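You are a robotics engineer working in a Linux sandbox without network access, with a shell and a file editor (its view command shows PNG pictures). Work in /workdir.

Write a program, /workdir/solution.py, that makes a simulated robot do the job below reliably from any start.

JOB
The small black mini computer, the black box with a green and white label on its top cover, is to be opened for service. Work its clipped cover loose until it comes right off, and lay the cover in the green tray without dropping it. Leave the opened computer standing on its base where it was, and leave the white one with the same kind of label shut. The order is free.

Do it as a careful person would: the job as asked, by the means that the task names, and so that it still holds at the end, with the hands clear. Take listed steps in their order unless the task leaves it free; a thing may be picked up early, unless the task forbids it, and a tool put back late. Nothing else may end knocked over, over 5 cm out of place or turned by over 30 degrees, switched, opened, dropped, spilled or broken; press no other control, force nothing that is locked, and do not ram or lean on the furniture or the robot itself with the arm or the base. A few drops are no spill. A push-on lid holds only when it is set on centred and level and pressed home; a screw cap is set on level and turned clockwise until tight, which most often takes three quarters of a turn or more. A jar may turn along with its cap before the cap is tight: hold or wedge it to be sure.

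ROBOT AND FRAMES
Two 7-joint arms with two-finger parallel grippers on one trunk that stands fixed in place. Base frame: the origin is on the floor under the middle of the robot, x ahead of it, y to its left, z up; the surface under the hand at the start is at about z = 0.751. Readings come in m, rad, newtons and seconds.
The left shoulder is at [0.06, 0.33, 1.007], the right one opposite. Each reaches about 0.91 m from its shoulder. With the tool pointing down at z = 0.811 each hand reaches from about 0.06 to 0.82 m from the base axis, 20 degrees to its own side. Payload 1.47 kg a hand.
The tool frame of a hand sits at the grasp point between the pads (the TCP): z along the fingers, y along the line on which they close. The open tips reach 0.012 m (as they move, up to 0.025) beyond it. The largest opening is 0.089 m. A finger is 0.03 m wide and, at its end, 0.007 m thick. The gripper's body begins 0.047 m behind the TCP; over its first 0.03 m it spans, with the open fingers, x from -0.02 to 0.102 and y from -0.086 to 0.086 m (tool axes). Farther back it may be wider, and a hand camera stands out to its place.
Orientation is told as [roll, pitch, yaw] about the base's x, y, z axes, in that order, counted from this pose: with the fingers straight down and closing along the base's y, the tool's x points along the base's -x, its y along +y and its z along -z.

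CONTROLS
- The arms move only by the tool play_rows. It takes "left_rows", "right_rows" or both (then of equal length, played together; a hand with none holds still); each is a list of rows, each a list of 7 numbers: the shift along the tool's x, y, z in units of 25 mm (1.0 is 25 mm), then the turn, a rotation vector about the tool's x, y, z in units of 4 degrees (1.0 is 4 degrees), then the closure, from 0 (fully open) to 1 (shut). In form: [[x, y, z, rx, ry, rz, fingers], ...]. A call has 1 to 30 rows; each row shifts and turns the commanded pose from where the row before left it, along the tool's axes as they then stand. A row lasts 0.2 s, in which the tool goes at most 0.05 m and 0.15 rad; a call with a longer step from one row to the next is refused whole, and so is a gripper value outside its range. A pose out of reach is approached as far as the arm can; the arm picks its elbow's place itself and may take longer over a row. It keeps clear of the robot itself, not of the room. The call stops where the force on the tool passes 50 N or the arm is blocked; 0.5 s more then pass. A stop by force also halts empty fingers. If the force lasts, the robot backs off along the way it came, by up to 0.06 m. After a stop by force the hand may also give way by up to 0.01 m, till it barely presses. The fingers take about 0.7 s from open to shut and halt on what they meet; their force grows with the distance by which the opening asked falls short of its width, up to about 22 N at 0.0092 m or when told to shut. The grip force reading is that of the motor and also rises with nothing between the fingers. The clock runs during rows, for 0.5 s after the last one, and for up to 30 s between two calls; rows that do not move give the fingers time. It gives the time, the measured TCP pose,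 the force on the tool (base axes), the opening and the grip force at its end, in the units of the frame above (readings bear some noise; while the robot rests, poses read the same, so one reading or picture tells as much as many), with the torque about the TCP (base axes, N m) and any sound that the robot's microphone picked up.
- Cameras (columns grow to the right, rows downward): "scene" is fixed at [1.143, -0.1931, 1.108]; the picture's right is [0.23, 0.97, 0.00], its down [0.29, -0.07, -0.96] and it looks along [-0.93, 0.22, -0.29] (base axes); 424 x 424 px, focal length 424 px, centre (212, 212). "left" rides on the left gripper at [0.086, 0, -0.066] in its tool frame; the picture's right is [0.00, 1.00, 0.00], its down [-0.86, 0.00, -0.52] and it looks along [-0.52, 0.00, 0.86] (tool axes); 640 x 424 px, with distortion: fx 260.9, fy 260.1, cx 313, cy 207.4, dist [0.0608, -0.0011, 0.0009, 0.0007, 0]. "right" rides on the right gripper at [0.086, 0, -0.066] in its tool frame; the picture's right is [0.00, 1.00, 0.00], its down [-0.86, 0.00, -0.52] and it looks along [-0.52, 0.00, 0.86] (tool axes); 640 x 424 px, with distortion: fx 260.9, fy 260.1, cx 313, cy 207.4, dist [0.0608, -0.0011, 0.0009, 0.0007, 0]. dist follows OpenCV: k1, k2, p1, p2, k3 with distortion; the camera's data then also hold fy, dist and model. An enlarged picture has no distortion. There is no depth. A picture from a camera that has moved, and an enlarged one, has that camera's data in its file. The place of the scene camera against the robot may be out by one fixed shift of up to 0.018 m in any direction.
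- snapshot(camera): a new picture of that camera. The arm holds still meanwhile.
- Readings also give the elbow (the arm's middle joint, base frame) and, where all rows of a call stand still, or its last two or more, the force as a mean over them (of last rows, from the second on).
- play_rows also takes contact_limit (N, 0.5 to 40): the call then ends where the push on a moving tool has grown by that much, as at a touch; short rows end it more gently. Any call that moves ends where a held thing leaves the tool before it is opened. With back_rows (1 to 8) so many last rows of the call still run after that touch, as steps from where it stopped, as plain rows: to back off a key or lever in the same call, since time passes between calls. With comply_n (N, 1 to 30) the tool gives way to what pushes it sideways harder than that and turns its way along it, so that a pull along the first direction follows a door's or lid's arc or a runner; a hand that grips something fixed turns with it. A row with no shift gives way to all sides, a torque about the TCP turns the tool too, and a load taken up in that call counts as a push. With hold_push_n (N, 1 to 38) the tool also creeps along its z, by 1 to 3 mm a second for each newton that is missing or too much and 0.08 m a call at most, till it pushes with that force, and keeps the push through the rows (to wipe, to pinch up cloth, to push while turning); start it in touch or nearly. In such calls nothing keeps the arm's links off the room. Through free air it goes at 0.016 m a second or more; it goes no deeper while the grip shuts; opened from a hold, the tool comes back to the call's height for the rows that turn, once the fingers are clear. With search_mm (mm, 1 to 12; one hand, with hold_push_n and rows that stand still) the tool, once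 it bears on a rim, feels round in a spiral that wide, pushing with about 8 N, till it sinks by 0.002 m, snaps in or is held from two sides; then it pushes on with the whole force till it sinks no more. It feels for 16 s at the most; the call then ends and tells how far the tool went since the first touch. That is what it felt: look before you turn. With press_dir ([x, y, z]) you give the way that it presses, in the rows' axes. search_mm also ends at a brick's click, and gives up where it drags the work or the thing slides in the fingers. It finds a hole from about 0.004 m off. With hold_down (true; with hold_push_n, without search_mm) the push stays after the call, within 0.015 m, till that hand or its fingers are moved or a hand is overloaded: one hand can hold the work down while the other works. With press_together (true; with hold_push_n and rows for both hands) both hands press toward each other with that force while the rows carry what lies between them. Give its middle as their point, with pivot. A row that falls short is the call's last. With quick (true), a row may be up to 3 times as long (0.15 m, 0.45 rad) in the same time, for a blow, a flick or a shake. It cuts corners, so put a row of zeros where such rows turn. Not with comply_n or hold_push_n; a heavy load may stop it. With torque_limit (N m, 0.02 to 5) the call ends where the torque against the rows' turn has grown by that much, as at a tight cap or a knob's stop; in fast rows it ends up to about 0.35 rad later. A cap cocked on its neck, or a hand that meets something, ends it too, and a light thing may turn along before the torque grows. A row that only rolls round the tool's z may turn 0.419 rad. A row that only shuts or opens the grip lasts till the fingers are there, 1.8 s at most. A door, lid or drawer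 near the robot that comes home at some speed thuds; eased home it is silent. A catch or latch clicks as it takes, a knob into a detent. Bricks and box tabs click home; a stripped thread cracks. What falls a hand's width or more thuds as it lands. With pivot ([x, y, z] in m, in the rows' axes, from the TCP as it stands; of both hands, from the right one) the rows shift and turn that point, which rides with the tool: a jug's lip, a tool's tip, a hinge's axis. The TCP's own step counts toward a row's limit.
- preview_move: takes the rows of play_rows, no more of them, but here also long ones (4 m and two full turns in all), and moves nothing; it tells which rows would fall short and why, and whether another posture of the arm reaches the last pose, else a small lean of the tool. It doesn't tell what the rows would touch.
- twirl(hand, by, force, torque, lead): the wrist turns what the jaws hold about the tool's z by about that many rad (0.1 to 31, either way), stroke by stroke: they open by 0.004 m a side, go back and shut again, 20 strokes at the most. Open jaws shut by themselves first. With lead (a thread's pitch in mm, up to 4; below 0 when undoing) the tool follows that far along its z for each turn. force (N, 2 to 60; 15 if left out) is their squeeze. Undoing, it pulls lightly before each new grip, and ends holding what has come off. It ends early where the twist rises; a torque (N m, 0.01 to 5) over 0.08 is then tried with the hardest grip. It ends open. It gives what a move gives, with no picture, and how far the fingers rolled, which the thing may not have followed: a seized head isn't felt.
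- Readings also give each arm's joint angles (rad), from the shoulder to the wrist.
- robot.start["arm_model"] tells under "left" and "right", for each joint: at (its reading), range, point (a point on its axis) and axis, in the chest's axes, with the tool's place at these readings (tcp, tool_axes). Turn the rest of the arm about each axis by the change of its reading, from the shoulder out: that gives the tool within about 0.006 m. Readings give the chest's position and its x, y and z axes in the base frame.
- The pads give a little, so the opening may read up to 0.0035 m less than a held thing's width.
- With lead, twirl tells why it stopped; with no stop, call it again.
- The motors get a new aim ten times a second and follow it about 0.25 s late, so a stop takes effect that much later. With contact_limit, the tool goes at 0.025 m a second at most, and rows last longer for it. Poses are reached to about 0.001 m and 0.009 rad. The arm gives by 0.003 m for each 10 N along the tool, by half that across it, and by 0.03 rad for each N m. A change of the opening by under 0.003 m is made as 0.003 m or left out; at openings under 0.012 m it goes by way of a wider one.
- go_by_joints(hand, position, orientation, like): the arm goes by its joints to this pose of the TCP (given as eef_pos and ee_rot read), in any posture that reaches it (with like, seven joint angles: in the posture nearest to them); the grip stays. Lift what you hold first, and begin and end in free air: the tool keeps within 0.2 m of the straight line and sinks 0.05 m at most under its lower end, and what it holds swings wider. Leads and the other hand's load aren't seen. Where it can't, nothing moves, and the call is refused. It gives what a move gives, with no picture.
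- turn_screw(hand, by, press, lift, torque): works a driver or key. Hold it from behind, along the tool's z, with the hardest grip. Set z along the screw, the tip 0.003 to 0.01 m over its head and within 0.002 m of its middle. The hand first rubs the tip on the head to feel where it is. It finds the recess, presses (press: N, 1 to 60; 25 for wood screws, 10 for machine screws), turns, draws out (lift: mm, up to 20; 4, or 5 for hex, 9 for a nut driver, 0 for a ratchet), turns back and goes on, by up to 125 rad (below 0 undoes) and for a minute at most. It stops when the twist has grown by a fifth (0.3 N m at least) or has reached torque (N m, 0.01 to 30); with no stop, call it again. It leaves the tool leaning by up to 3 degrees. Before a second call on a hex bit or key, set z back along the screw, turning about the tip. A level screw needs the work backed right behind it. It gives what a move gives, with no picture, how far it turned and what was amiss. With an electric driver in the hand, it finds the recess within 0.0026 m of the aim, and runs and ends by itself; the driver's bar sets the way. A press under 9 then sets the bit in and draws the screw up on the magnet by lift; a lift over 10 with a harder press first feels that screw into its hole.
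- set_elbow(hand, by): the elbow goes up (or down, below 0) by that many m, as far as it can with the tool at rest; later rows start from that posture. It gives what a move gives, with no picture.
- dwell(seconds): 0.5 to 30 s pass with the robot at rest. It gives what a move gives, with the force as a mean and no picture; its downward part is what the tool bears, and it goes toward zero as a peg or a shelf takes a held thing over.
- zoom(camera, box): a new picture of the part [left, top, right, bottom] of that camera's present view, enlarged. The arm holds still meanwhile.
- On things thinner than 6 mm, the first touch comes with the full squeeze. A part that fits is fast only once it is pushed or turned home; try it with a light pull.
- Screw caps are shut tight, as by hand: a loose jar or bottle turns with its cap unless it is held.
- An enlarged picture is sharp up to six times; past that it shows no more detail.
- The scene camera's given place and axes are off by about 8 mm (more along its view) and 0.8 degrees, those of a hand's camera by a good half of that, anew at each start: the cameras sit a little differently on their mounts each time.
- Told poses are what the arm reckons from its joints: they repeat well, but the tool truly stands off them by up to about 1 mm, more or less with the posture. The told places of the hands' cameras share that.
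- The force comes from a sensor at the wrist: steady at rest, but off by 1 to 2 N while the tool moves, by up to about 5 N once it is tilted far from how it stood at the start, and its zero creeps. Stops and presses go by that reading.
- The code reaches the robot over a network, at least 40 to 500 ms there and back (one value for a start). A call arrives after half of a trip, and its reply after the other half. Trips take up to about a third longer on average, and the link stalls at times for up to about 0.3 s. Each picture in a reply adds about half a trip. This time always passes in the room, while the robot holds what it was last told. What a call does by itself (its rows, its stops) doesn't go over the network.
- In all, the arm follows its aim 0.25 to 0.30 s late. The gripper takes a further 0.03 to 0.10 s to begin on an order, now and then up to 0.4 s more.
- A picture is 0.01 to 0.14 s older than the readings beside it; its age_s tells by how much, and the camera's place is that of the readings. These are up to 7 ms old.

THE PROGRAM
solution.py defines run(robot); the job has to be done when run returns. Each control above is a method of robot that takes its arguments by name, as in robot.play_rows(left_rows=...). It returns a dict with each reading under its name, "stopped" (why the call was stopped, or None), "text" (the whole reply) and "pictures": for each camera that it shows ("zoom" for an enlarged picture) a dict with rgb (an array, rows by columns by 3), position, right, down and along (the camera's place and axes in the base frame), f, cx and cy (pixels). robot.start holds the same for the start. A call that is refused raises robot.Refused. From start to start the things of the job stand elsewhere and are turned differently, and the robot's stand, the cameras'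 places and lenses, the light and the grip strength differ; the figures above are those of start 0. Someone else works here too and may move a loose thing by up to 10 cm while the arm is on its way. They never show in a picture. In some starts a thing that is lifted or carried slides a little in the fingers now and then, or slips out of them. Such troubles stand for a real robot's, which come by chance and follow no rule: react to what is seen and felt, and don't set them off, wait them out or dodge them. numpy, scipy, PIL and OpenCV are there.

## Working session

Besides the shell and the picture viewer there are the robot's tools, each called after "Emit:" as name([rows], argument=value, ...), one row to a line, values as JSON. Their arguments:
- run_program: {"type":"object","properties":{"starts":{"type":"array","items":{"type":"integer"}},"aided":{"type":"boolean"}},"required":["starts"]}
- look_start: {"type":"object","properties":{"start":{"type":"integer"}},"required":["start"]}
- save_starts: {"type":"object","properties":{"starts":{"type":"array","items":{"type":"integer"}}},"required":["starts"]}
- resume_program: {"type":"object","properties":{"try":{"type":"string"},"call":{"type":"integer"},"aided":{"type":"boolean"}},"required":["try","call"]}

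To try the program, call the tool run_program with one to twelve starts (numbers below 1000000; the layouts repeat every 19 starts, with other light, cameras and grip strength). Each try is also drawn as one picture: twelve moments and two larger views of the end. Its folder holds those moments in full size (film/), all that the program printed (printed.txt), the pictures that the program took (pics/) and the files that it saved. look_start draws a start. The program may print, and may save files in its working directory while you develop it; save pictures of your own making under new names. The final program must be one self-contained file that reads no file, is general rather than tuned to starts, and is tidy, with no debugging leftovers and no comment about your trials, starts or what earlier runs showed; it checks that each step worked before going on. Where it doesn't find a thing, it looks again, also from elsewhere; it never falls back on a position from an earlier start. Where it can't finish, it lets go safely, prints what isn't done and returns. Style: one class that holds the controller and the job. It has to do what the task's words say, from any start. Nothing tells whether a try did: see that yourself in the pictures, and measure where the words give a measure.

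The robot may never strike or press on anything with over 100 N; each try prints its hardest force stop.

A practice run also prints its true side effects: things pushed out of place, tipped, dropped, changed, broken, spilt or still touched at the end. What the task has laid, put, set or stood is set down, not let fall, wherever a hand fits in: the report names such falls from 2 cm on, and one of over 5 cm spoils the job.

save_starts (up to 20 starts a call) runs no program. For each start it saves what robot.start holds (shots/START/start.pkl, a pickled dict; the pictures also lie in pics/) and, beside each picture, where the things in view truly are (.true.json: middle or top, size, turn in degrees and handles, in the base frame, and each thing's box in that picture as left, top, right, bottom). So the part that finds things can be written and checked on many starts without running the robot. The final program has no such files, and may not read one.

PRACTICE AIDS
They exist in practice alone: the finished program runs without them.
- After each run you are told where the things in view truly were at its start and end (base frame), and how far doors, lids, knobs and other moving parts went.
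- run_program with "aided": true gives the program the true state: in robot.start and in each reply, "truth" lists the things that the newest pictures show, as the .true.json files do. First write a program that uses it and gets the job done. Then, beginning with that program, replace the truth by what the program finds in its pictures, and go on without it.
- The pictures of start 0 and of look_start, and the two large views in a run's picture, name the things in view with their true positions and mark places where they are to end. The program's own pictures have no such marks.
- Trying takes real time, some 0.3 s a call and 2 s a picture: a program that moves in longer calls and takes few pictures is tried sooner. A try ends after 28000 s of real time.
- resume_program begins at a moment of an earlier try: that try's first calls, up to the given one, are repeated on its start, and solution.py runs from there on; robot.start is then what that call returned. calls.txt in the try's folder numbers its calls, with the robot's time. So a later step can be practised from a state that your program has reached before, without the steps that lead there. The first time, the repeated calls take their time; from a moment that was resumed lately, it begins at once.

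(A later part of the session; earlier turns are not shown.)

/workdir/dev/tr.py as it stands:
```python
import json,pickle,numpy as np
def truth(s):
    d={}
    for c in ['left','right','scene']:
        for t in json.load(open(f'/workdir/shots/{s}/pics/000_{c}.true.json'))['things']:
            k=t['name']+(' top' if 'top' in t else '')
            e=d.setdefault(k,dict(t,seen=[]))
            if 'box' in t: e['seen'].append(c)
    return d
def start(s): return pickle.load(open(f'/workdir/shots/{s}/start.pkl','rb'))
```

```bash
cd /workdir && ls runs | tail -20 && wc -l dev/main.py && cat dev/main.py
```

```text
013_start107
013_start108
014_start101
015_start106
016_start102
016_start23456
016_start314159
016_start5001
016_start600613
016_start77777
016_start828282
016_start999001
017_start1
017_start2
017_start3
017_start4
017_start5
017_start6
017_start7
017_start8
715 dev/main.py
"""Open the black mini computer and lay its cover in the green tray.

The computer is too light to stay put under a pull, and too low for a finger to
take its base alone on the desk. So the left hand lifts it by the cover, the
right hand clamps the base from the side, and the left hand pulls the cover off,
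lays it in the tray, takes the base over and sets it back in its place.

Poses are 4 x 4 matrices in the base frame. A part's frame lies in the middle of
its top, with x toward the ports and z up. Lengths are in m, angles in degrees.
"""
from itertools import chain

import cv2
import numpy as np
from numpy.lib.stride_tricks import sliding_window_view
from scipy.optimize import least_squares
from scipy.spatial.transform import Rotation

LEFT, RIGHT = "left", "right"
SHOULDER = {LEFT: np.array([0.06, 0.33, 1.007]), RIGHT: np.array([0.06, -0.33, 1.007])}
TOOL_AT_ZERO = np.diag([-1.0, 1.0, -1.0])                # tool axes at roll, pitch, yaw 0
FINGERS_DOWN = np.diag([1.0, -1.0, -1.0, 1.0])           # camera toward x
FINGERS_LEVEL = np.array([[0, 0, 1, 0], [0, -1, 0, 0], [1, 0, 0, 0], [0, 0, 0, 1]], float)
FULL_OPENING = 0.089
FINGER_HALF_WIDTH = 0.015
SQUEEZE = 0.044             # opening asked for a firm grip on either part
SHUT_REACH = 0.025          # of the fingertips beyond the TCP, when shut
GRIP_REACH = 0.020          # the same, with a part between them
ARM_LENGTH = 0.695          # from the shoulder to the wrist
HAND_LENGTH = 0.25          # from the wrist to the TCP
TOP_POSTURE = [0.3, 0.1, 0.0, 1.7, 0.0, 1.3, 0.3]        # left arm, camera on the far side
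SIDE_POSTURE = [0.0, 0.6, -0.2, 2.0, 2.5, 1.3, -2.7]     # right arm, wrist above a level hand

DESK_GUESS = 0.751
BOX_HEIGHT = 0.027          # computer with its cover
HALF_LENGTH = 0.047
TRAY_SIDE, TRAY_HEIGHT, TRAY_FLOOR = 0.150, 0.028, 0.002

# A part's look: patches (x0, x1, y0, y1, z, colour) to find it by, and rectangles
# (x0, x1, y0, y1, z, colour weights, sides) whose edges give its exact pose.
BLACK, WHITE, TEAL = (60, 60, 58), (215, 215, 200), (60, 135, 110)
BOARD, METAL = (40, 105, 65), (190, 190, 185)
RED_PLANE, TEAL_PLANE = (1, 0, 0), (-1.6, 2, 0)
COVER = {
    "name": "cover", "height": 0.009, "width": 0.064, "grip_depth": 0.009, "find_z": 0.0, "likeness": 0.68,
    "patches": [(-0.044, 0.044, -0.028, 0.028, 0.0, BLACK),
                (-0.0285, -0.0132, -0.0124, 0.0146, 0.0, WHITE),
                (-0.0132, 0.0315, -0.0124, 0.0146, 0.0, TEAL)],
    "edges": [(-0.0285, -0.0132, -0.0124, 0.0146, 0.0, RED_PLANE, "xXyY"),
              (-0.0132, 0.0315, -0.0124, 0.0146, 0.0, TEAL_PLANE, "XyY")],
}
BASE = {
    "name": "base", "height": 0.022, "width": 0.062, "grip_depth": 0.012, "find_z": -0.010, "likeness": 0.50,
    "patches": [(-0.046, 0.024, -0.031, 0.031, 0.0, BLACK),
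                (-0.041, 0.034, -0.020, 0.026, -0.014, BOARD),
                (0.0035, 0.0135, -0.0052, 0.0098, -0.013, BLACK),
                (0.0243, 0.040, 0.005, 0.0203, -0.0015, METAL),
                (0.0286, 0.037, -0.0197, -0.0047, -0.0065, METAL),
                (-0.0158, -0.0008, -0.0052, 0.0098, -0.012, METAL),
                (-0.0372, -0.0254, -0.0165, -0.0045, -0.013, METAL)],
    "edges": [(0.0243, 0.040, 0.005, 0.0203, -0.0015, RED_PLANE, "xy"),
              (0.0286, 0.038, -0.0197, -0.0047, -0.0065, RED_PLANE, "xyY"),
              (-0.0158, -0.0008, -0.0052, 0.0098, -0.012, RED_PLANE, "xXyY"),
              (-0.0372, -0.0254, -0.0165, -0.0045, -0.013, RED_PLANE, "xXyY")],
}

CLAMP_DROP = 0.012          # of the right fingers' upper edge under the cover's top
CLAMP_SETBACK = 0.022       # of the right TCP from the computer's middle
CLAMP_SKEW = 25.0           # between the right hand and its arm's plane
STANDBY = 0.11              # how far the right hand draws back from the clamp
WORK_HEIGHT = 0.127         # of the cover's top over the desk, while both hands work
CARRY_HEIGHT = 0.17         # of the left TCP over the desk, on the way to the tray
TRAVEL_HEIGHT = 0.31        # over the desk, clear of tall things
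LOOK_HEIGHT = 0.06          # of the TCP over a part, for a close look
VANTAGES = [(0.50, 0.20), (0.45, -0.05), (0.62, 0.15), (0.50, 0.45), (0.35, 0.15)]
ATTEMPTS = 8


class Job:
    """The controller of both arms, their cameras, and the steps of the job."""

    def __init__(self, robot):
        self.robot = robot
        self.state = robot.start
        self.closure = {LEFT: 0.0, RIGHT: 0.0}
        self.camera_shift = np.zeros(3)     # left camera's mounting error, tool axes
        self.desk = DESK_GUESS
        self.home = None                    # where the closed computer stood
        self.station = None                 # where the two hands meet
        self.tray = None                    # middle of the tray, x and y
        self.last_seen = {}                 # pose of each part, by name
        self.load = None                    # the part in the left hand
        self.grasp = None                   # its pose in the left tool frame
        self.steps = [("get ready", self.get_ready),
                      ("take the cover off", self.take_cover_off),
                      ("lay the cover in the tray", self.lay_cover),
                      ("set the computer back", self.set_base_back),
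                      ("clear the hands", self.clear_hands)]

    # ---------------------------------------------------------------- geometry

    @staticmethod
    def frame(position=(0, 0, 0), yaw=0.0, pitch=0.0):
        pose = np.eye(4)
        pose[:3, :3] = Rotation.from_euler("yz", [pitch, yaw], degrees=True).as_matrix()
        pose[:3, 3] = position
        return pose

    @staticmethod
    def apply(pose, points):
        return np.asarray(points) @ pose[:3, :3].T + pose[:3, 3]

    @staticmethod
    def bearing(vector):
        return np.degrees(np.arctan2(vector[1], vector[0]))

    @staticmethod
    def tilt(pose):
        return np.degrees(np.arccos(min(1.0, abs(pose[2, 2]))))

    @staticmethod
    def apart(a, b):
        """Distance and angle between two poses."""
        angle = Rotation.from_matrix(a[:3, :3].T @ b[:3, :3]).magnitude()
        return np.linalg.norm(a[:3, 3] - b[:3, 3]), np.degrees(angle)

    def levelled(self, pose):
        return self.frame(pose[:3, 3], self.bearing(pose[:3, 0]))

    def raised(self, pose, by):
        return self.frame((0, 0, by)) @ pose

    def within_reach(self, pose):
        """The left tool pose, leant outward about its closing line as far as the arm needs."""
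        for lean in range(35):
            leant = pose @ self.frame(pitch=lean)
            if np.linalg.norm(self.apply(leant, (0, 0, -HAND_LENGTH)) - SHOULDER[LEFT]) < ARM_LENGTH:
                break
        return leant

    def from_above(self, part_pose, height, along=0.0, turn=0.0):
        """Left tool pose over a part, closing across it, the camera over the part's x."""
        return self.within_reach(part_pose @ self.frame((along, 0, height), turn) @ FINGERS_DOWN)

    def from_side(self, back=0.0, swing=0.0):
        """Right tool pose: back from the clamp and swung to the right about the shoulder."""
        pose = self.station @ self.frame((-CLAMP_SETBACK - back, 0, -CLAMP_DROP - FINGER_HALF_WIDTH))
        turn = self.frame(SHOULDER[RIGHT], -swing) @ self.frame(-SHOULDER[RIGHT])
        return turn @ pose @ FINGERS_LEVEL

    def line(self, start, goal, step):
        """Poses from start to goal, a row apart."""
        distance, angle = self.apart(start, goal)
        turn = Rotation.from_matrix(start[:3, :3].T @ goal[:3, :3]).as_rotvec()
        poses = []
        for share in np.linspace(0, 1, int(max(distance / step, angle / 7)) + 2)[1:]:
            poses.append(self.frame(start[:3, 3] + share * (goal[:3, 3] - start[:3, 3])))
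            poses[-1][:3, :3] = start[:3, :3] @ Rotation.from_rotvec(share * turn).as_matrix()
        return poses

    def facing(self, part_pose, direction):
        """The part's frame, turned end for end if that brings its x nearer to direction."""
        ahead = self.frame(yaw=direction)[:3, 0]
        return part_pose if part_pose[:3, 0] @ ahead >= 0 else part_pose @ self.frame(yaw=180)

    # ------------------------------------------------------------------ vision

    @staticmethod
    def project(picture, points):
        ray = np.asarray(points) - picture["position"]
        depth = np.maximum(ray @ picture["along"], 1e-3)
        x, y = ray @ picture["right"] / depth, ray @ picture["down"] / depth
        k1, k2, p1, p2, k3 = picture.get("dist", np.zeros(5))
        r2 = np.minimum(x * x + y * y, 9.0)
        radial = 1 + r2 * (k1 + r2 * (k2 + r2 * k3))
        u = x * radial + 2 * p1 * x * y + p2 * (r2 + 2 * x * x)
        v = y * radial + p1 * (r2 + 2 * y * y) + 2 * p2 * x * y
        return np.stack([picture["f"] * u + picture["cx"] - 0.5,
                         picture.get("fy", picture["f"]) * v + picture["cy"] - 0.5], -1)

    def sample(self, picture, image, points):
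        """The image's values at a two-dimensional grid of points in space; 0 outside."""
        pixels = np.clip(self.project(picture, points), -10, 10000).astype(np.float32)
        return cv2.remap(image.astype(np.float32), pixels, None, cv2.INTER_LINEAR)

    @staticmethod
    def grid(middle, half, z, step):
        ticks = step * np.arange(-round(half / step), round(half / step) + 1)
        x, y = np.meshgrid(middle[0] + ticks, middle[1] + ticks, indexing="ij")
        return np.stack([x, y, np.full_like(x, z)], -1)

    @staticmethod
    def features(rgb):
        """Brightness and greenness; the latter counts for more, since glare changes it little."""
        red, green = np.sqrt(rgb[..., 0] + 10), np.sqrt(rgb[..., 1] + 10)
        return [red + green, 6 * (green - red)]

    @staticmethod
    def draw(part, points):
        """The part's colours at these points of its own frame, and the points on its surface."""
        x, y = points[..., 0], points[..., 1]
        drawing, surface = np.zeros(points.shape, np.float32), points.copy()
        for x0, x1, y0, y1, z, colour in part["patches"]:
            inside = (x0 <= x) & (x < x1) & (y0 <= y) & (y < y1)
            drawing[inside], surface[inside, 2] = colour, z
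        return drawing, surface

    def resemblance(self, picture, part, pose):
        """Correlation between the picture and the part's look at this pose."""
        drawing, surface = self.draw(part, self.grid((0, 0), 0.05, 0.0, 0.001))
        view, mask = self.sample(picture, picture["rgb"], self.apply(pose, surface)), drawing.any(-1)
        seen, drawn = (np.concatenate([plane - plane.mean() for plane in self.features(image[mask])])
                       for image in (view, drawing))
        return seen @ drawn / np.sqrt((seen @ seen) * (drawn @ drawn) + 1e-9)

    def candidates(self, picture, part, expected, half):
        """Level poses within half of the expected one that resemble the part, best first."""
        z = expected[2, 3]
        points = self.grid(expected[:2, 3], half + 0.05, z + part["find_z"], 0.002)
        view = self.features(self.sample(picture, picture["rgb"], points))
        window = self.grid((0, 0), 0.056, 0.0, 0.002)
        best = np.full(points.shape[:2], -1.0, np.float32)
        best_yaw = np.zeros_like(best)
        for yaw in range(0, 360, 10):
            drawing, _ = self.draw(part, self.apply(self.frame(yaw=-yaw), window))
            mask = drawing.any(-1).astype(np.float32)
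            product = spread = norm = 0.0
            for seen, drawn in zip(view, self.features(drawing)):
                drawn = (drawn - drawn[mask > 0].mean()) * mask
                product += cv2.filter2D(seen, -1, drawn)
                spread += (cv2.filter2D(seen * seen, -1, mask)
                           - cv2.filter2D(seen, -1, mask) ** 2 / mask.sum())
                norm += (drawn ** 2).sum()
            score = product / np.sqrt(norm * np.maximum(spread, 0.05 * norm))
            best_yaw[score > best] = yaw
            best = np.maximum(best, score)
        peaks = (best == cv2.dilate(best, np.ones((15, 15), np.uint8))) & (best > 0.45)
        order = sorted(zip(*np.nonzero(peaks)), key=lambda at: -best[at])
        return [self.frame((*points[at][:2], z), best_yaw[at]) for at in order[:4]]

    @staticmethod
    def outline(part):
        """Points on the part's edges, their outward normals and their colour weights."""
        points, normals, weights = [], [], []
        for x0, x1, y0, y1, z, colour, sides in part["edges"]:
            ends = {"x": ((x0, y0), (x0, y1), (-1, 0)), "X": ((x1, y0), (x1, y1), (1, 0)),
                    "y": ((x0, y0), (x1, y0), (0, -1)), "Y": ((x0, y1), (x1, y1), (0, 1))}
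            for side in sides:
                a, b, normal = map(np.array, ends[side])
                count = max(4, round(np.linalg.norm(b - a) / 0.003))
                for share in np.linspace(0.15, 0.85, count):
                    points.append([*(a + share * (b - a)), z])
                    normals.append([*normal, 0])
                    weights.append(colour)
        return np.array(points), np.array(normals, float), np.array(weights, float)

    def refine(self, picture, part, pose):
        """Fit the pose to the part's edges; None if too few of them agree with it."""
        points, normals, weights = self.outline(part)
        image = cv2.GaussianBlur(picture["rgb"].astype(np.float32), (0, 0), 0.7)
        guess, rows = pose, np.arange(len(points))
        for span in (0.006, 0.004, 0.002, 0.0015):
            steps = np.arange(-span - 0.0006, span + 0.00361, 0.0001)
            probes = points[:, None] + normals[:, None] * steps[:, None]
            colours = self.sample(picture, image, self.apply(pose, probes))
            profile = (colours * weights[:, None]).sum(-1)
            # An edge is a fall over 1.2 mm that, unlike the print on a label, lasts for 3 mm more.
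            beyond = sliding_window_view(profile[:, 12:], 31, axis=1)
            fall = profile[:, :-42] - (beyond[..., 0] + beyond.max(-1)) / 2
            at = fall.argmax(1)
            clear = fall[rows, at] > np.maximum(3.0, 0.2 * np.median(fall[rows, at]))
            if clear.mean() < 0.6:
                return None
            rays = self.apply(pose, probes[rows, at + 6]) - picture["position"]

            def misses(trial):
                inverse = np.linalg.inv(trial)
                eye, way = self.apply(inverse, picture["position"]), rays @ inverse[:3, :3].T
                hits = eye + way * ((points[:, 2] - eye[2]) / way[:, 2])[:, None]
                return ((hits - points) * normals).sum(1)

            def changed(change):
                step = self.frame(change[:3])
< truncated lines 306-437 >
...o standby and swing it to that angle beside the station."""
        toward = np.linalg.inv(self.station)[:3, :3] @ self.tool(RIGHT)[:3, 2]
        angles = np.linspace(-self.bearing(toward), angle, int(abs(self.bearing(toward) + angle) / 3) + 2)
        self.move(RIGHT, *[self.from_side(STANDBY, swing) for swing in angles], step=0.03)

    # ----------------------------------------------------------------- finding

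    def survey(self):
        """Pictures from one vantage after another, each with the place that it looks down on."""
        for x, y in VANTAGES:
            heading = self.bearing((x, y) - SHOULDER[LEFT][:2])
            goal = self.from_above(self.frame((x, y, self.desk + TRAVEL_HEIGHT), heading, -20), 0.0)
            self.play(LEFT, self.rows(LEFT, self.route(goal, TRAVEL_HEIGHT), 0.04))
            yield self.look(LEFT), (x + 0.05, y)

    def close_look(self, part, guess):
        """Hover over the part, following it if it lies elsewhere; its pose, or None."""
        for _ in range(4):
            over = self.at_least(self.facing(self.levelled(guess), 15), BOX_HEIGHT)
            goal = self.from_above(over, LOOK_HEIGHT)
            far = self.apart(self.tool(LEFT), goal)[0] > 0.12
            self.move(LEFT, *self.route(goal, TRAVEL_HEIGHT if far else 0.0))
            pose = self.locate(self.look(LEFT), part, guess, 0.12)
            if pose is None:
                return None
            distance, angle = self.apart(self.levelled(pose), self.levelled(guess))
            if distance < 0.015 and angle < 10:
                return pose
            guess = pose
        return None

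    def find(self, part, height):
        """Pose of a part on the desk, its top about that high; the left hand ends over it."""
        last = self.last_seen.get(part["name"])
        if last is not None:
            last = self.raised(self.levelled(last), self.desk + height - last[2, 3])
        for guess in chain([last], (self.spot(picture, part, at, height) for picture, at in self.survey())):
            pose = None if guess is None else self.close_look(part, guess)
            if pose is not None:
                return pose
        raise RuntimeError(f"the {part['name']} is nowhere to be seen")

    def calibrate(self, cover):
        """Learn the left camera's mounting error and the desk's height from the closed computer."""
        over = self.facing(self.levelled(cover), 15)
        factors, places = [], []
        for turn in (80, -80, 0):
            self.move(LEFT, self.from_above(over, LOOK_HEIGHT, turn=turn))
            cover = self.locate(self.look(LEFT), COVER, cover, 0.03)
            if cover is None:
                raise RuntimeError("the cover went out of sight")
            factors.extend(np.c_[np.eye(2), -self.tool(LEFT)[:2, :2]])
            places.extend(cover[:2, 3])
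        solution = np.linalg.lstsq(factors, places, rcond=None)[0]
        if np.abs(factors @ solution - places).max() > 0.002:
            raise RuntimeError("the views of the cover disagree")
        self.camera_shift[:2] += solution[2:]

        over[:3, 3] = *solution[:2], cover[2, 3]
        self.grip(LEFT, 0.0)
        self.move(LEFT, self.from_above(over, SHUT_REACH + 0.02))
        touched = self.feel(LEFT, self.from_above(over, SHUT_REACH - 0.02))
        top = self.tool(LEFT)[2, 3] - SHUT_REACH
        self.move(LEFT, self.from_above(over, LOOK_HEIGHT))
        self.grip(LEFT, FULL_OPENING)
        if not touched:
            raise RuntimeError("the cover was not felt where it was seen")
        self.camera_shift[2] += cover[2, 3] - top
        self.desk = top - BOX_HEIGHT

    def find_tray(self):
        """Measure the tray's place from close by, looking past the cover in the left hand."""
        for guess in chain([self.tray], (self.locate_tray(picture, LEFT, at, 0.3) for picture, at in self.survey())):
            for _ in range(3):
                if guess is None:
                    break
                self.tray = guess
                heading = self.bearing(self.tray - SHOULDER[LEFT][:2])
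                goal = self.from_above(self.frame((*self.tray, self.desk), heading), CARRY_HEIGHT, -0.035)
                self.make_way(self.route(goal, CARRY_HEIGHT))
                guess = self.locate_tray(self.look(LEFT), LEFT, self.tray, 0.12)
                if guess is not None and np.linalg.norm(guess - self.tray) < 0.025:
                    self.tray = guess
                    return
        raise RuntimeError("the tray is nowhere to be seen")

    def make_way(self, route):
        """Swing the right arm aside as far as the left one needs, then take the route."""
        to_tray = self.tray - SHOULDER[RIGHT][:2]
        wrist = self.apply(self.from_side(STANDBY), (0, 0, -HAND_LENGTH)) - SHOULDER[RIGHT]
        berth = np.degrees(np.arcsin(min(1.0, 0.22 / np.linalg.norm(to_tray))))
        least = self.bearing(wrist) - self.bearing(to_tray) + berth
        for extra in (0, 8, 16, 24):
            self.swing_right(least + extra)
            preview = self.robot.preview_move(left_rows=self.rows(LEFT, route, 1.0)[:30])
            if "other arm" not in preview["text"]:
                break
        self.move(LEFT, *route)

    # ---------------------------------------------------------------- handling

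    def take(self, part, pose, along=0.0):
        """Grip the part across its sides with the left hand, which hovers over it."""
        self.grip(LEFT, part["width"] + 0.012)
        pose = pose if self.tilt(pose) > 4 else self.levelled(pose)
        over, height = self.facing(pose, 15), GRIP_REACH - part["grip_depth"]
        self.move(LEFT, self.from_above(over, height + 0.022, along))
        if not self.feel(LEFT, self.from_above(over, height, along), 4.0):
            self.squeeze(LEFT, part)
        if not self.holding(LEFT):
            self.let_go(part)
            raise RuntimeError(f"the fingers missed the {part['name']}")
        self.load, self.grasp = part, self.in_fingers(pose)
        self.check_grasp()

    def in_fingers(self, pose):
        """A held part's pose in the left tool frame, centred and squared by the pads."""
        seen = FINGERS_DOWN @ np.linalg.inv(self.tool(LEFT)) @ pose
        pitch = np.degrees(np.arctan2(seen[0, 2], seen[2, 2]))
        squared = self.frame((seen[0, 3], 0, seen[2, 3]), pitch=pitch)
        return FINGERS_DOWN @ squared @ self.frame(yaw=180 * (seen[0, 0] < 0))

    def check_grasp(self):
        """Make sure of the left hand's load, and measure it anew if it has slid."""
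        if not self.holding(LEFT):
            raise RuntimeError(f"the {self.load['name']} has slipped out of the hand")
        pose = self.locate(self.look(LEFT), self.load, self.tool(LEFT) @ self.grasp, 0.03)
        if pose is not None:
            distance, angle = self.apart(self.in_fingers(pose), self.grasp)
            if distance > 0.004 or angle > 3:
                self.grasp = self.in_fingers(pose)

    def carrying(self, part_pose):
        """Left tool pose that puts the load at this pose, the camera over its x."""
        return part_pose @ np.linalg.inv(self.facing(self.grasp, 0))

    def let_go(self, part):
        self.grip(LEFT, part["width"] + 0.010)
        self.load = None
        self.move(LEFT, self.tool(LEFT) @ self.frame((0, 0, -0.05)))

    def set_down(self, place, clearance):
        """Lower the load until it stands at place, feeling the last stretch, and let go."""
        part = self.load
        for height in (clearance + 0.03, clearance):
            self.check_grasp()
            goal = self.within_reach(self.carrying(place))
            resting = goal @ self.grasp
            sag = HALF_LENGTH * np.sin(np.radians(self.tilt(resting)))
            goal = self.raised(goal, place[2, 3] - resting[2, 3] + sag)
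            self.move(LEFT, self.raised(goal, height))
        touched = self.feel(LEFT, self.raised(goal, -0.012))
        if not self.holding(LEFT):
            raise RuntimeError(f"the {part['name']} has slipped out of the hand")
        if not touched or self.tool(LEFT)[2, 3] > goal[2, 3] + 0.008:
            self.move(LEFT, self.raised(goal, clearance + 0.03))
            raise RuntimeError(f"the {part['name']} did not come down on its place")
        self.last_seen[part["name"]] = place
        self.let_go(part)

    def set_home(self, pose):
        self.home = self.levelled(pose)
        heading = self.bearing(pose[:3, 3] - SHOULDER[RIGHT]) + CLAMP_SKEW
        self.station = self.frame((*pose[:2, 3], self.desk + WORK_HEIGHT), heading)

    def lift(self):
        self.move(LEFT, self.at_least(self.tool(LEFT), WORK_HEIGHT + 0.011), step=0.015)

    def clamp(self):
        """Hold the computer at the station and close the right hand on its base."""
        self.grip(RIGHT, FULL_OPENING)
        self.move(LEFT, *self.route(self.carrying(self.station), 0.0))
        self.swing_right(0)
        self.check_grasp()
        self.move(LEFT, self.carrying(self.station))
        self.move(RIGHT, self.from_side(0.045))
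        if self.feel(RIGHT, self.from_side(), 5.0):
            self.swing_right(0)
            raise RuntimeError("the right hand met something on its way to the base")
        self.squeeze(RIGHT, BASE)

    def look_at_clamp(self, part):
        """Bring the right hand's load to the station; the part's pose there, or None."""
        expected = self.raised(self.station, part["height"] - BOX_HEIGHT if part is BASE else 0.0)
        goal = self.from_above(self.station, LOOK_HEIGHT)
        self.move(LEFT, *self.route(goal, WORK_HEIGHT + LOOK_HEIGHT))
        if self.apart(self.tool(RIGHT), self.from_side())[0] > 0.01:
            self.swing_right(0)
            self.move(RIGHT, self.from_side(), step=0.02)
        return self.locate(self.look(LEFT), part, expected, 0.04)

    # ------------------------------------------------------------------- steps

    def get_ready(self):
        """Find the computer and bring both arms into their working postures."""
        if self.home is None:
            for hand in (LEFT, RIGHT):
                picture = self.look(hand)
                self.spot(picture, COVER, (0.55, 0.1), BOX_HEIGHT)
                tray = self.locate_tray(picture, hand, (0.55, 0.0), 0.4)
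                self.tray = self.tray if tray is None else tray
            for hand in (LEFT, RIGHT):
                self.move(hand, self.at_least(self.tool(hand), TRAVEL_HEIGHT))
            ready = self.frame((*VANTAGES[0], self.desk + TRAVEL_HEIGHT)) @ FINGERS_DOWN
            self.jump(LEFT, ready, (0, 0, 180), TOP_POSTURE)
        cover = self.find(COVER, BOX_HEIGHT)
        self.set_home(cover)
        self.calibrate(cover)
        self.set_home(cover)
        aside = self.raised(self.from_side(STANDBY, 25), 0.10)
        self.jump(RIGHT, aside, (0, 90, self.bearing(aside[:3, 2]) + 180), SIDE_POSTURE)

    def take_cover_off(self):
        if not self.holding(RIGHT):
            if not self.holding(LEFT):
                self.swing_right(25)
                cover = self.find(COVER, BOX_HEIGHT)
                if self.grasp is None:
                    self.set_home(cover)
                self.take(COVER, cover)
            self.lift()
            self.clamp()
            if not self.holding(RIGHT):
                return      # no base under the cover: they have come apart already
        elif not self.holding(LEFT):
            cover = self.look_at_clamp(COVER)
            if cover is None:
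                if self.look_at_clamp(BASE) is None:
                    raise RuntimeError("the right hand's load is not recognised")
                return      # the cover is off already
            self.take(COVER, cover)
        self.move(LEFT, self.raised(self.tool(LEFT), 0.022), step=0.002)
        self.check_grasp()
        if not self.holding(RIGHT):
            raise RuntimeError("the base has slipped out of the right hand")
        self.move(LEFT, self.raised(self.tool(LEFT), 0.02))

    def lay_cover(self):
        if not self.holding(LEFT):
            self.swing_right(35)
            self.take(COVER, self.find(COVER, COVER["height"]))
            self.lift()
        self.find_tray()
        heading = self.bearing(self.tray - SHOULDER[LEFT][:2])
        place = self.frame((*self.tray, self.desk + TRAY_FLOOR + COVER["height"]), heading)
        self.set_down(place, TRAY_HEIGHT + 0.008)
        cover = self.find(COVER, COVER["height"])
        if self.apart(cover, place)[0] > 0.04 or self.tilt(cover) > 8:
            raise RuntimeError("the cover does not lie flat in the tray")

    def set_base_back(self):
        if self.holding(RIGHT):
            if not self.holding(LEFT):
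                base = self.look_at_clamp(BASE)
                if base is None:
                    raise RuntimeError("the base is not seen in the right hand")
                clamp = self.apply(np.linalg.inv(self.facing(base, 15)), self.tool(RIGHT)[:3, 3])
                self.take(BASE, base, clamp[0] + GRIP_REACH + FINGER_HALF_WIDTH + 0.005)
            self.grip(RIGHT, FULL_OPENING)
        elif not self.holding(LEFT):
            self.swing_right(35)
            self.take(BASE, self.find(BASE, BASE["height"]))
            self.lift()
        self.swing_right(10)
        place = self.raised(self.home, BASE["height"] - BOX_HEIGHT)
        self.set_down(place @ self.frame(yaw=180 * (self.grasp[0, 0] < 0)), 0.022)
        distance, angle = self.apart(self.find(BASE, BASE["height"]), place)
        if distance > 0.015 or angle > 10:
            raise RuntimeError("the computer does not stand where it stood")

    def clear_hands(self):
        self.move(LEFT, self.within_reach(self.at_least(self.tool(LEFT), WORK_HEIGHT + LOOK_HEIGHT)))

    def give_up(self):
        """Set down whatever the hands hold, feeling for the desk, and draw them back."""
        for hand in (LEFT, RIGHT):
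            try:
                if self.holding(hand):
                    self.feel(hand, self.raised(self.tool(hand), self.desk - self.tool(hand)[2, 3]))
                    self.grip(hand, self.opening(hand) + 0.010)
                self.move(hand, self.at_least(self.tool(hand), TRAVEL_HEIGHT))
            except (RuntimeError, self.robot.Refused) as trouble:
                print(f"Trouble with the {hand} hand: {trouble}")

    def run(self):
        for _ in range(ATTEMPTS):
            try:
                self.state = self.robot.dwell(seconds=0.5)
                while self.steps:
                    self.steps[0][1]()
                    self.steps.pop(0)
                print("Done: the cover lies in the tray and the opened computer stands in its place.")
                return
            except (RuntimeError, self.robot.Refused) as trouble:
                print(f"Trouble with '{self.steps[0][0]}': {trouble}")
        self.give_up()
        print("Not done:", "; ".join(name for name, _ in self.steps))


def run(robot):
    Job(robot).run()
```

```bash
cd /workdir && cat dev/wrap.py && cat dev/mksab.py && cat dev/mk.sh && cat dev/sum.sh
```

```text
# ---- dev logging
import functools, pickle, traceback
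def _instrument():
    log=open('log.txt','w',buffering=1); depth=[0]; n=[0]
    def fmt(v):
        if isinstance(v,np.ndarray) and v.shape==(4,4):
            return '<%s h%.1f t%.1f>'%(' '.join('%.4f'%x for x in v[:3,3]),Job.bearing(v[:3,0]),Job.tilt(v))
        if isinstance(v,dict): return v.get('name','pic')
        if isinstance(v,list): return 'list%d'%len(v)
        if isinstance(v,(np.ndarray,tuple)): return str(np.round(v,4))
        if isinstance(v,float): return '%.4f'%v
        if callable(v): return 'fn'
        return str(v)[:160]
    def wrap(name):
        f=getattr(Job,name)
        @functools.wraps(f)
        def g(self,*a,**k):
            leaf=name in('spot','play','locate','locate_tray','look','jump')
            if not leaf: print(' '*depth[0]+'>',name,*map(fmt,a),file=log)
            depth[0]+=1
            try: r=f(self,*a,**k)
            except Exception as e:
                print(' '*depth[0]+'!!',name,repr(e)[:300],file=log); raise
            finally: depth[0]-=1
            s=self.state; pre=' '*depth[0]
            if name in('play','jump'):
                ex=[x[:200] for x in s['text'].split('\n') if not x.startswith(('left_','right_','time','chest')) and 'joints allow' not in x and 'as much as was asked' not in x]
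                print(pre+name,a[0],fmt(a[1]),'t=%.0f'%s['time'],fmt(self.tool(a[0])),'w',s['left_grip_width'],s['right_grip_width'],'F',s[a[0]+'_force'],'TOUCH' if s['stopped'] else '',*ex,file=log)
            elif name=='look':
                n[0]+=1; pickle.dump((r,self.tool('left'),self.tool('right'),self.camera_shift.copy()),open('look%02d.pkl'%n[0],'wb'))
                cv2.imwrite('look%02d.png'%n[0],r['rgb'][:,:,::-1]); print(pre+'look',a[0],n[0],file=log)
            elif leaf: print(pre+name,*map(fmt,a[1:]),'->',fmt(r),'%.2f'%self.resemblance(a[0],a[1],r) if name!='locate_tray' and r is not None else '',file=log)
            elif name=='calibrate': print(pre+'= shift',fmt(self.camera_shift),'desk',fmt(self.desk),file=log)
            elif name=='check_grasp': print(pre+'= grasp',fmt(self.grasp),'seen',fmt(self.in_fingers(self.last_seen[self.load['name']])),file=log)
            return r
        setattr(Job,name,g)
    for name in ('play spot locate locate_tray look jump close_look find calibrate find_tray make_way take check_grasp let_go set_down lift clamp look_at_clamp get_ready take_cover_off lay_cover set_base_back clear_hands give_up swing_right').split():
        if hasattr(Job,name): wrap(name)
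_run=run
def run(robot):
    _instrument(); _run(robot)
import sys; sys.path.insert(0,'/workdir/dev')
from tr import *
K={s:list(map(float,[*start(s)['left_eef_pos'],*start(s)['right_eef_pos']])) for s in range(19)}
src=''.join(open('/workdir/dev/'+f).read() for f in('main.py','wrap.py','sab.py'))
open('/workdir/solution.py','w').write(src+f'\nKEYS={K}\nSCEN={sys.argv[1]}\n')
#!/bin/bash
# dev build: main.py + logging wrapper
cd /workdir; cat dev/main.py dev/wrap.py > solution.py
#!/bin/bash
for d in "$@"; do f=$d/log.txt
echo "$(basename $d) $(grep -E '= shift' $f | sed 's/= shift//') tray $(grep 'locate_tray left' $f | tail -1 | sed 's/.*->//') pop:$(grep heard $f | awk '{print $2,$NF}' | tr '\n' ' ') none:$(grep -c 'locate .*None' $f) c:$(grep 'locate cover' $f | grep -v None | awk '{print $NF}' | sort | head -1) b:$(grep 'locate base' $f | grep -v None| awk '{print $NF}' | sort | head -1) swing:$(grep -A1 make_way $f | grep swing | awk '{print $NF}' | tr '\n' ' ')/$(grep -c swing_right $f) seen: $(grep '= grasp' $f | awk '{printf "%.0f/%.0f ", substr($9,2)*1000, $11*1000}')"
grep '!!' $f | grep -E '^ ?!!' | cut -c1-200
done
```

```bash
cd /workdir && sed -n 255,395p dev/main.py
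```

```text
        return np.array(points), np.array(normals, float), np.array(weights, float)

    def refine(self, picture, part, pose):
        """Fit the pose to the part's edges; None if too few of them agree with it."""
        points, normals, weights = self.outline(part)
        image = cv2.GaussianBlur(picture["rgb"].astype(np.float32), (0, 0), 0.7)
        guess, rows = pose, np.arange(len(points))
        for span in (0.006, 0.004, 0.002, 0.0015):
            steps = np.arange(-span - 0.0006, span + 0.00361, 0.0001)
            probes = points[:, None] + normals[:, None] * steps[:, None]
            colours = self.sample(picture, image, self.apply(pose, probes))
            profile = (colours * weights[:, None]).sum(-1)
            # An edge is a fall over 1.2 mm that, unlike the print on a label, lasts for 3 mm more.
            beyond = sliding_window_view(profile[:, 12:], 31, axis=1)
            fall = profile[:, :-42] - (beyond[..., 0] + beyond.max(-1)) / 2
            at = fall.argmax(1)
            clear = fall[rows, at] > np.maximum(3.0, 0.2 * np.median(fall[rows, at]))
            if clear.mean() < 0.6:
                return None
            rays = self.apply(pose, probes[rows, at + 6]) - picture["position"]

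            def misses(trial):
                inverse = np.linalg.inv(trial)
                eye, way = self.apply(inverse, picture["position"]), rays @ inverse[:3, :3].T
                hits = eye + way * ((points[:, 2] - eye[2]) / way[:, 2])[:, None]
                return ((hits - points) * normals).sum(1)

            def changed(change):
                step = self.frame(change[:3])
                step[:3, :3] = Rotation.from_rotvec(change[3:]).as_matrix()
                return guess @ step

            fit = least_squares(
                lambda change: np.r_[misses(changed(change))[clear] / 0.0003, change[3:5] / 0.1],
                np.zeros(6), loss="soft_l1", x_scale=[1, 1, 1, 20, 20, 20])
            pose = changed(fit.x)
        agree = clear & (np.abs(misses(pose)) < 0.0007)
        return pose if agree.mean() > 0.75 else None

    def spot(self, picture, part, middle, height):
        """Rough pose of a part on the desk with its top that high, seen from afar; or None."""
        for pose in self.candidates(picture, part, self.frame((*middle, self.desk + height)), 0.35):
            if self.resemblance(picture, part, pose) > part["likeness"]:
                self.last_seen[part["name"]] = pose
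                return pose
        return None

    def locate(self, picture, part, expected, half):
        """Exact pose of a part seen from close by, within half of the expected one; or None."""
        for guess in self.candidates(picture, part, expected, half) + [expected]:
            pose = self.refine(picture, part, guess)
            if pose is not None and self.resemblance(picture, part, pose) > part["likeness"]:
                self.last_seen[part["name"]] = pose
                return pose
        return None

    def unhidden(self, picture, hand):
        """1 where the picture shows the room, 0 where the hand or its load may hide it."""
        inner = self.opening(hand) / 2 - 0.003
        boxes = [((-0.019, 0.019), (side * inner, side * (inner + 0.024)), (-0.05, 0.024))
                 for side in (-1, 1)]
        boxes.append(((-0.03, 0.03), (-0.09, 0.09), (-0.06, -0.015)))
        if self.holding(hand):
            boxes.append(((-0.05, 0.05), (-0.035, 0.035), (0.010, 0.020)))
        mask = np.ones(picture["rgb"].shape[:2], np.uint8)
        for box in boxes:
            corners = np.stack(np.meshgrid(*box), -1).reshape(-1, 3)
            pixels = self.project(picture, self.apply(self.tool(hand), corners))
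            cv2.fillConvexPoly(mask, cv2.convexHull(pixels.astype(np.int32)), 0)
        return mask

    def locate_tray(self, picture, hand, middle, half):
        """x and y of the square that the green pixels fill best, or None."""
        red, green, blue = cv2.split(cv2.GaussianBlur(picture["rgb"].astype(np.float32), (0, 0), 1))
        is_green = (green > 1.2 * red + 2) & (green > 1.15 * blue)
        points = self.grid(middle, half + TRAY_SIDE, self.desk + 0.8 * TRAY_HEIGHT, 0.003)
        shown = self.unhidden(picture, hand)
        votes = self.sample(picture, shown * (2.0 * is_green - 1), points)
        window = self.grid((0, 0), 0.75 * TRAY_SIDE, 0.0, 0.003)
        best, place = 0.15, None
        for yaw in range(0, 90, 5):
            square = np.abs(self.apply(self.frame(yaw=yaw), window)).max(-1) < TRAY_SIDE / 2
            score = cv2.filter2D(votes, -1, (square / square.sum()).astype(np.float32))
            if score.max() > best:
                best, place = score.max(), points[score > score.max() - 0.002].mean(0)[:2]
        return place

    def look(self, hand):
        picture = dict(self.robot.snapshot(camera=hand)["pictures"][hand])
        if hand == LEFT:
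            picture["position"] = picture["position"] + self.tool(LEFT)[:3, :3] @ self.camera_shift
        return picture

    # ------------------------------------------------------------------ motion

    def tool(self, hand):
        pose = self.frame(self.state[hand + "_eef_pos"])
        pose[:3, :3] = Rotation.from_euler("xyz", self.state[hand + "_ee_rot"]).as_matrix() @ TOOL_AT_ZERO
        return pose

    def opening(self, hand):
        return self.state[hand + "_grip_width"]

    def holding(self, hand):
        return self.closure[hand] > 0.4 and 0.055 < self.opening(hand) < 0.072

    def rows(self, hand, goals, step):
        rows, now = [], self.tool(hand)
        for goal in goals:
            for pose in self.line(now, goal, step):
                change = np.linalg.inv(now) @ pose
                turn = Rotation.from_matrix(change[:3, :3]).as_rotvec(degrees=True)
                rows.append(np.r_[change[:3, 3] / 0.025, turn / 4, self.closure[hand]].tolist())
                now = pose
        return rows

    def play(self, hand, rows, **options):
        """Play the rows; tell why they were stopped, or None."""
        for first in range(0, len(rows), 30):
            self.state = self.robot.play_rows(**{hand + "_rows": rows[first:first + 30]}, **options)
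            if self.state["stopped"]:
                break
        return self.state["stopped"]

    def confirm(self, hand, goal):
        distance, angle = self.apart(self.tool(hand), goal)
        if self.state["stopped"] or distance > 0.006 or angle > 3:
            raise RuntimeError(f"the {hand} hand did not get there: {self.state['stopped'] or 'out of reach'}")

    def move(self, hand, *goals, step=0.04):
        self.play(hand, self.rows(hand, goals, step))
        self.confirm(hand, goals[-1])

    def feel(self, hand, goal, limit=3.0):
        """Creep toward the goal; True if a touch ended the move."""
        return bool(self.play(hand, self.rows(hand, [goal], 0.003), contact_limit=limit))

    def jump(self, hand, goal, angles, posture):
        self.state = self.robot.go_by_joints(hand=hand, position=goal[:3, 3].tolist(),
                                             orientation=np.radians(angles).tolist(), like=posture)
        self.confirm(hand, goal)
```

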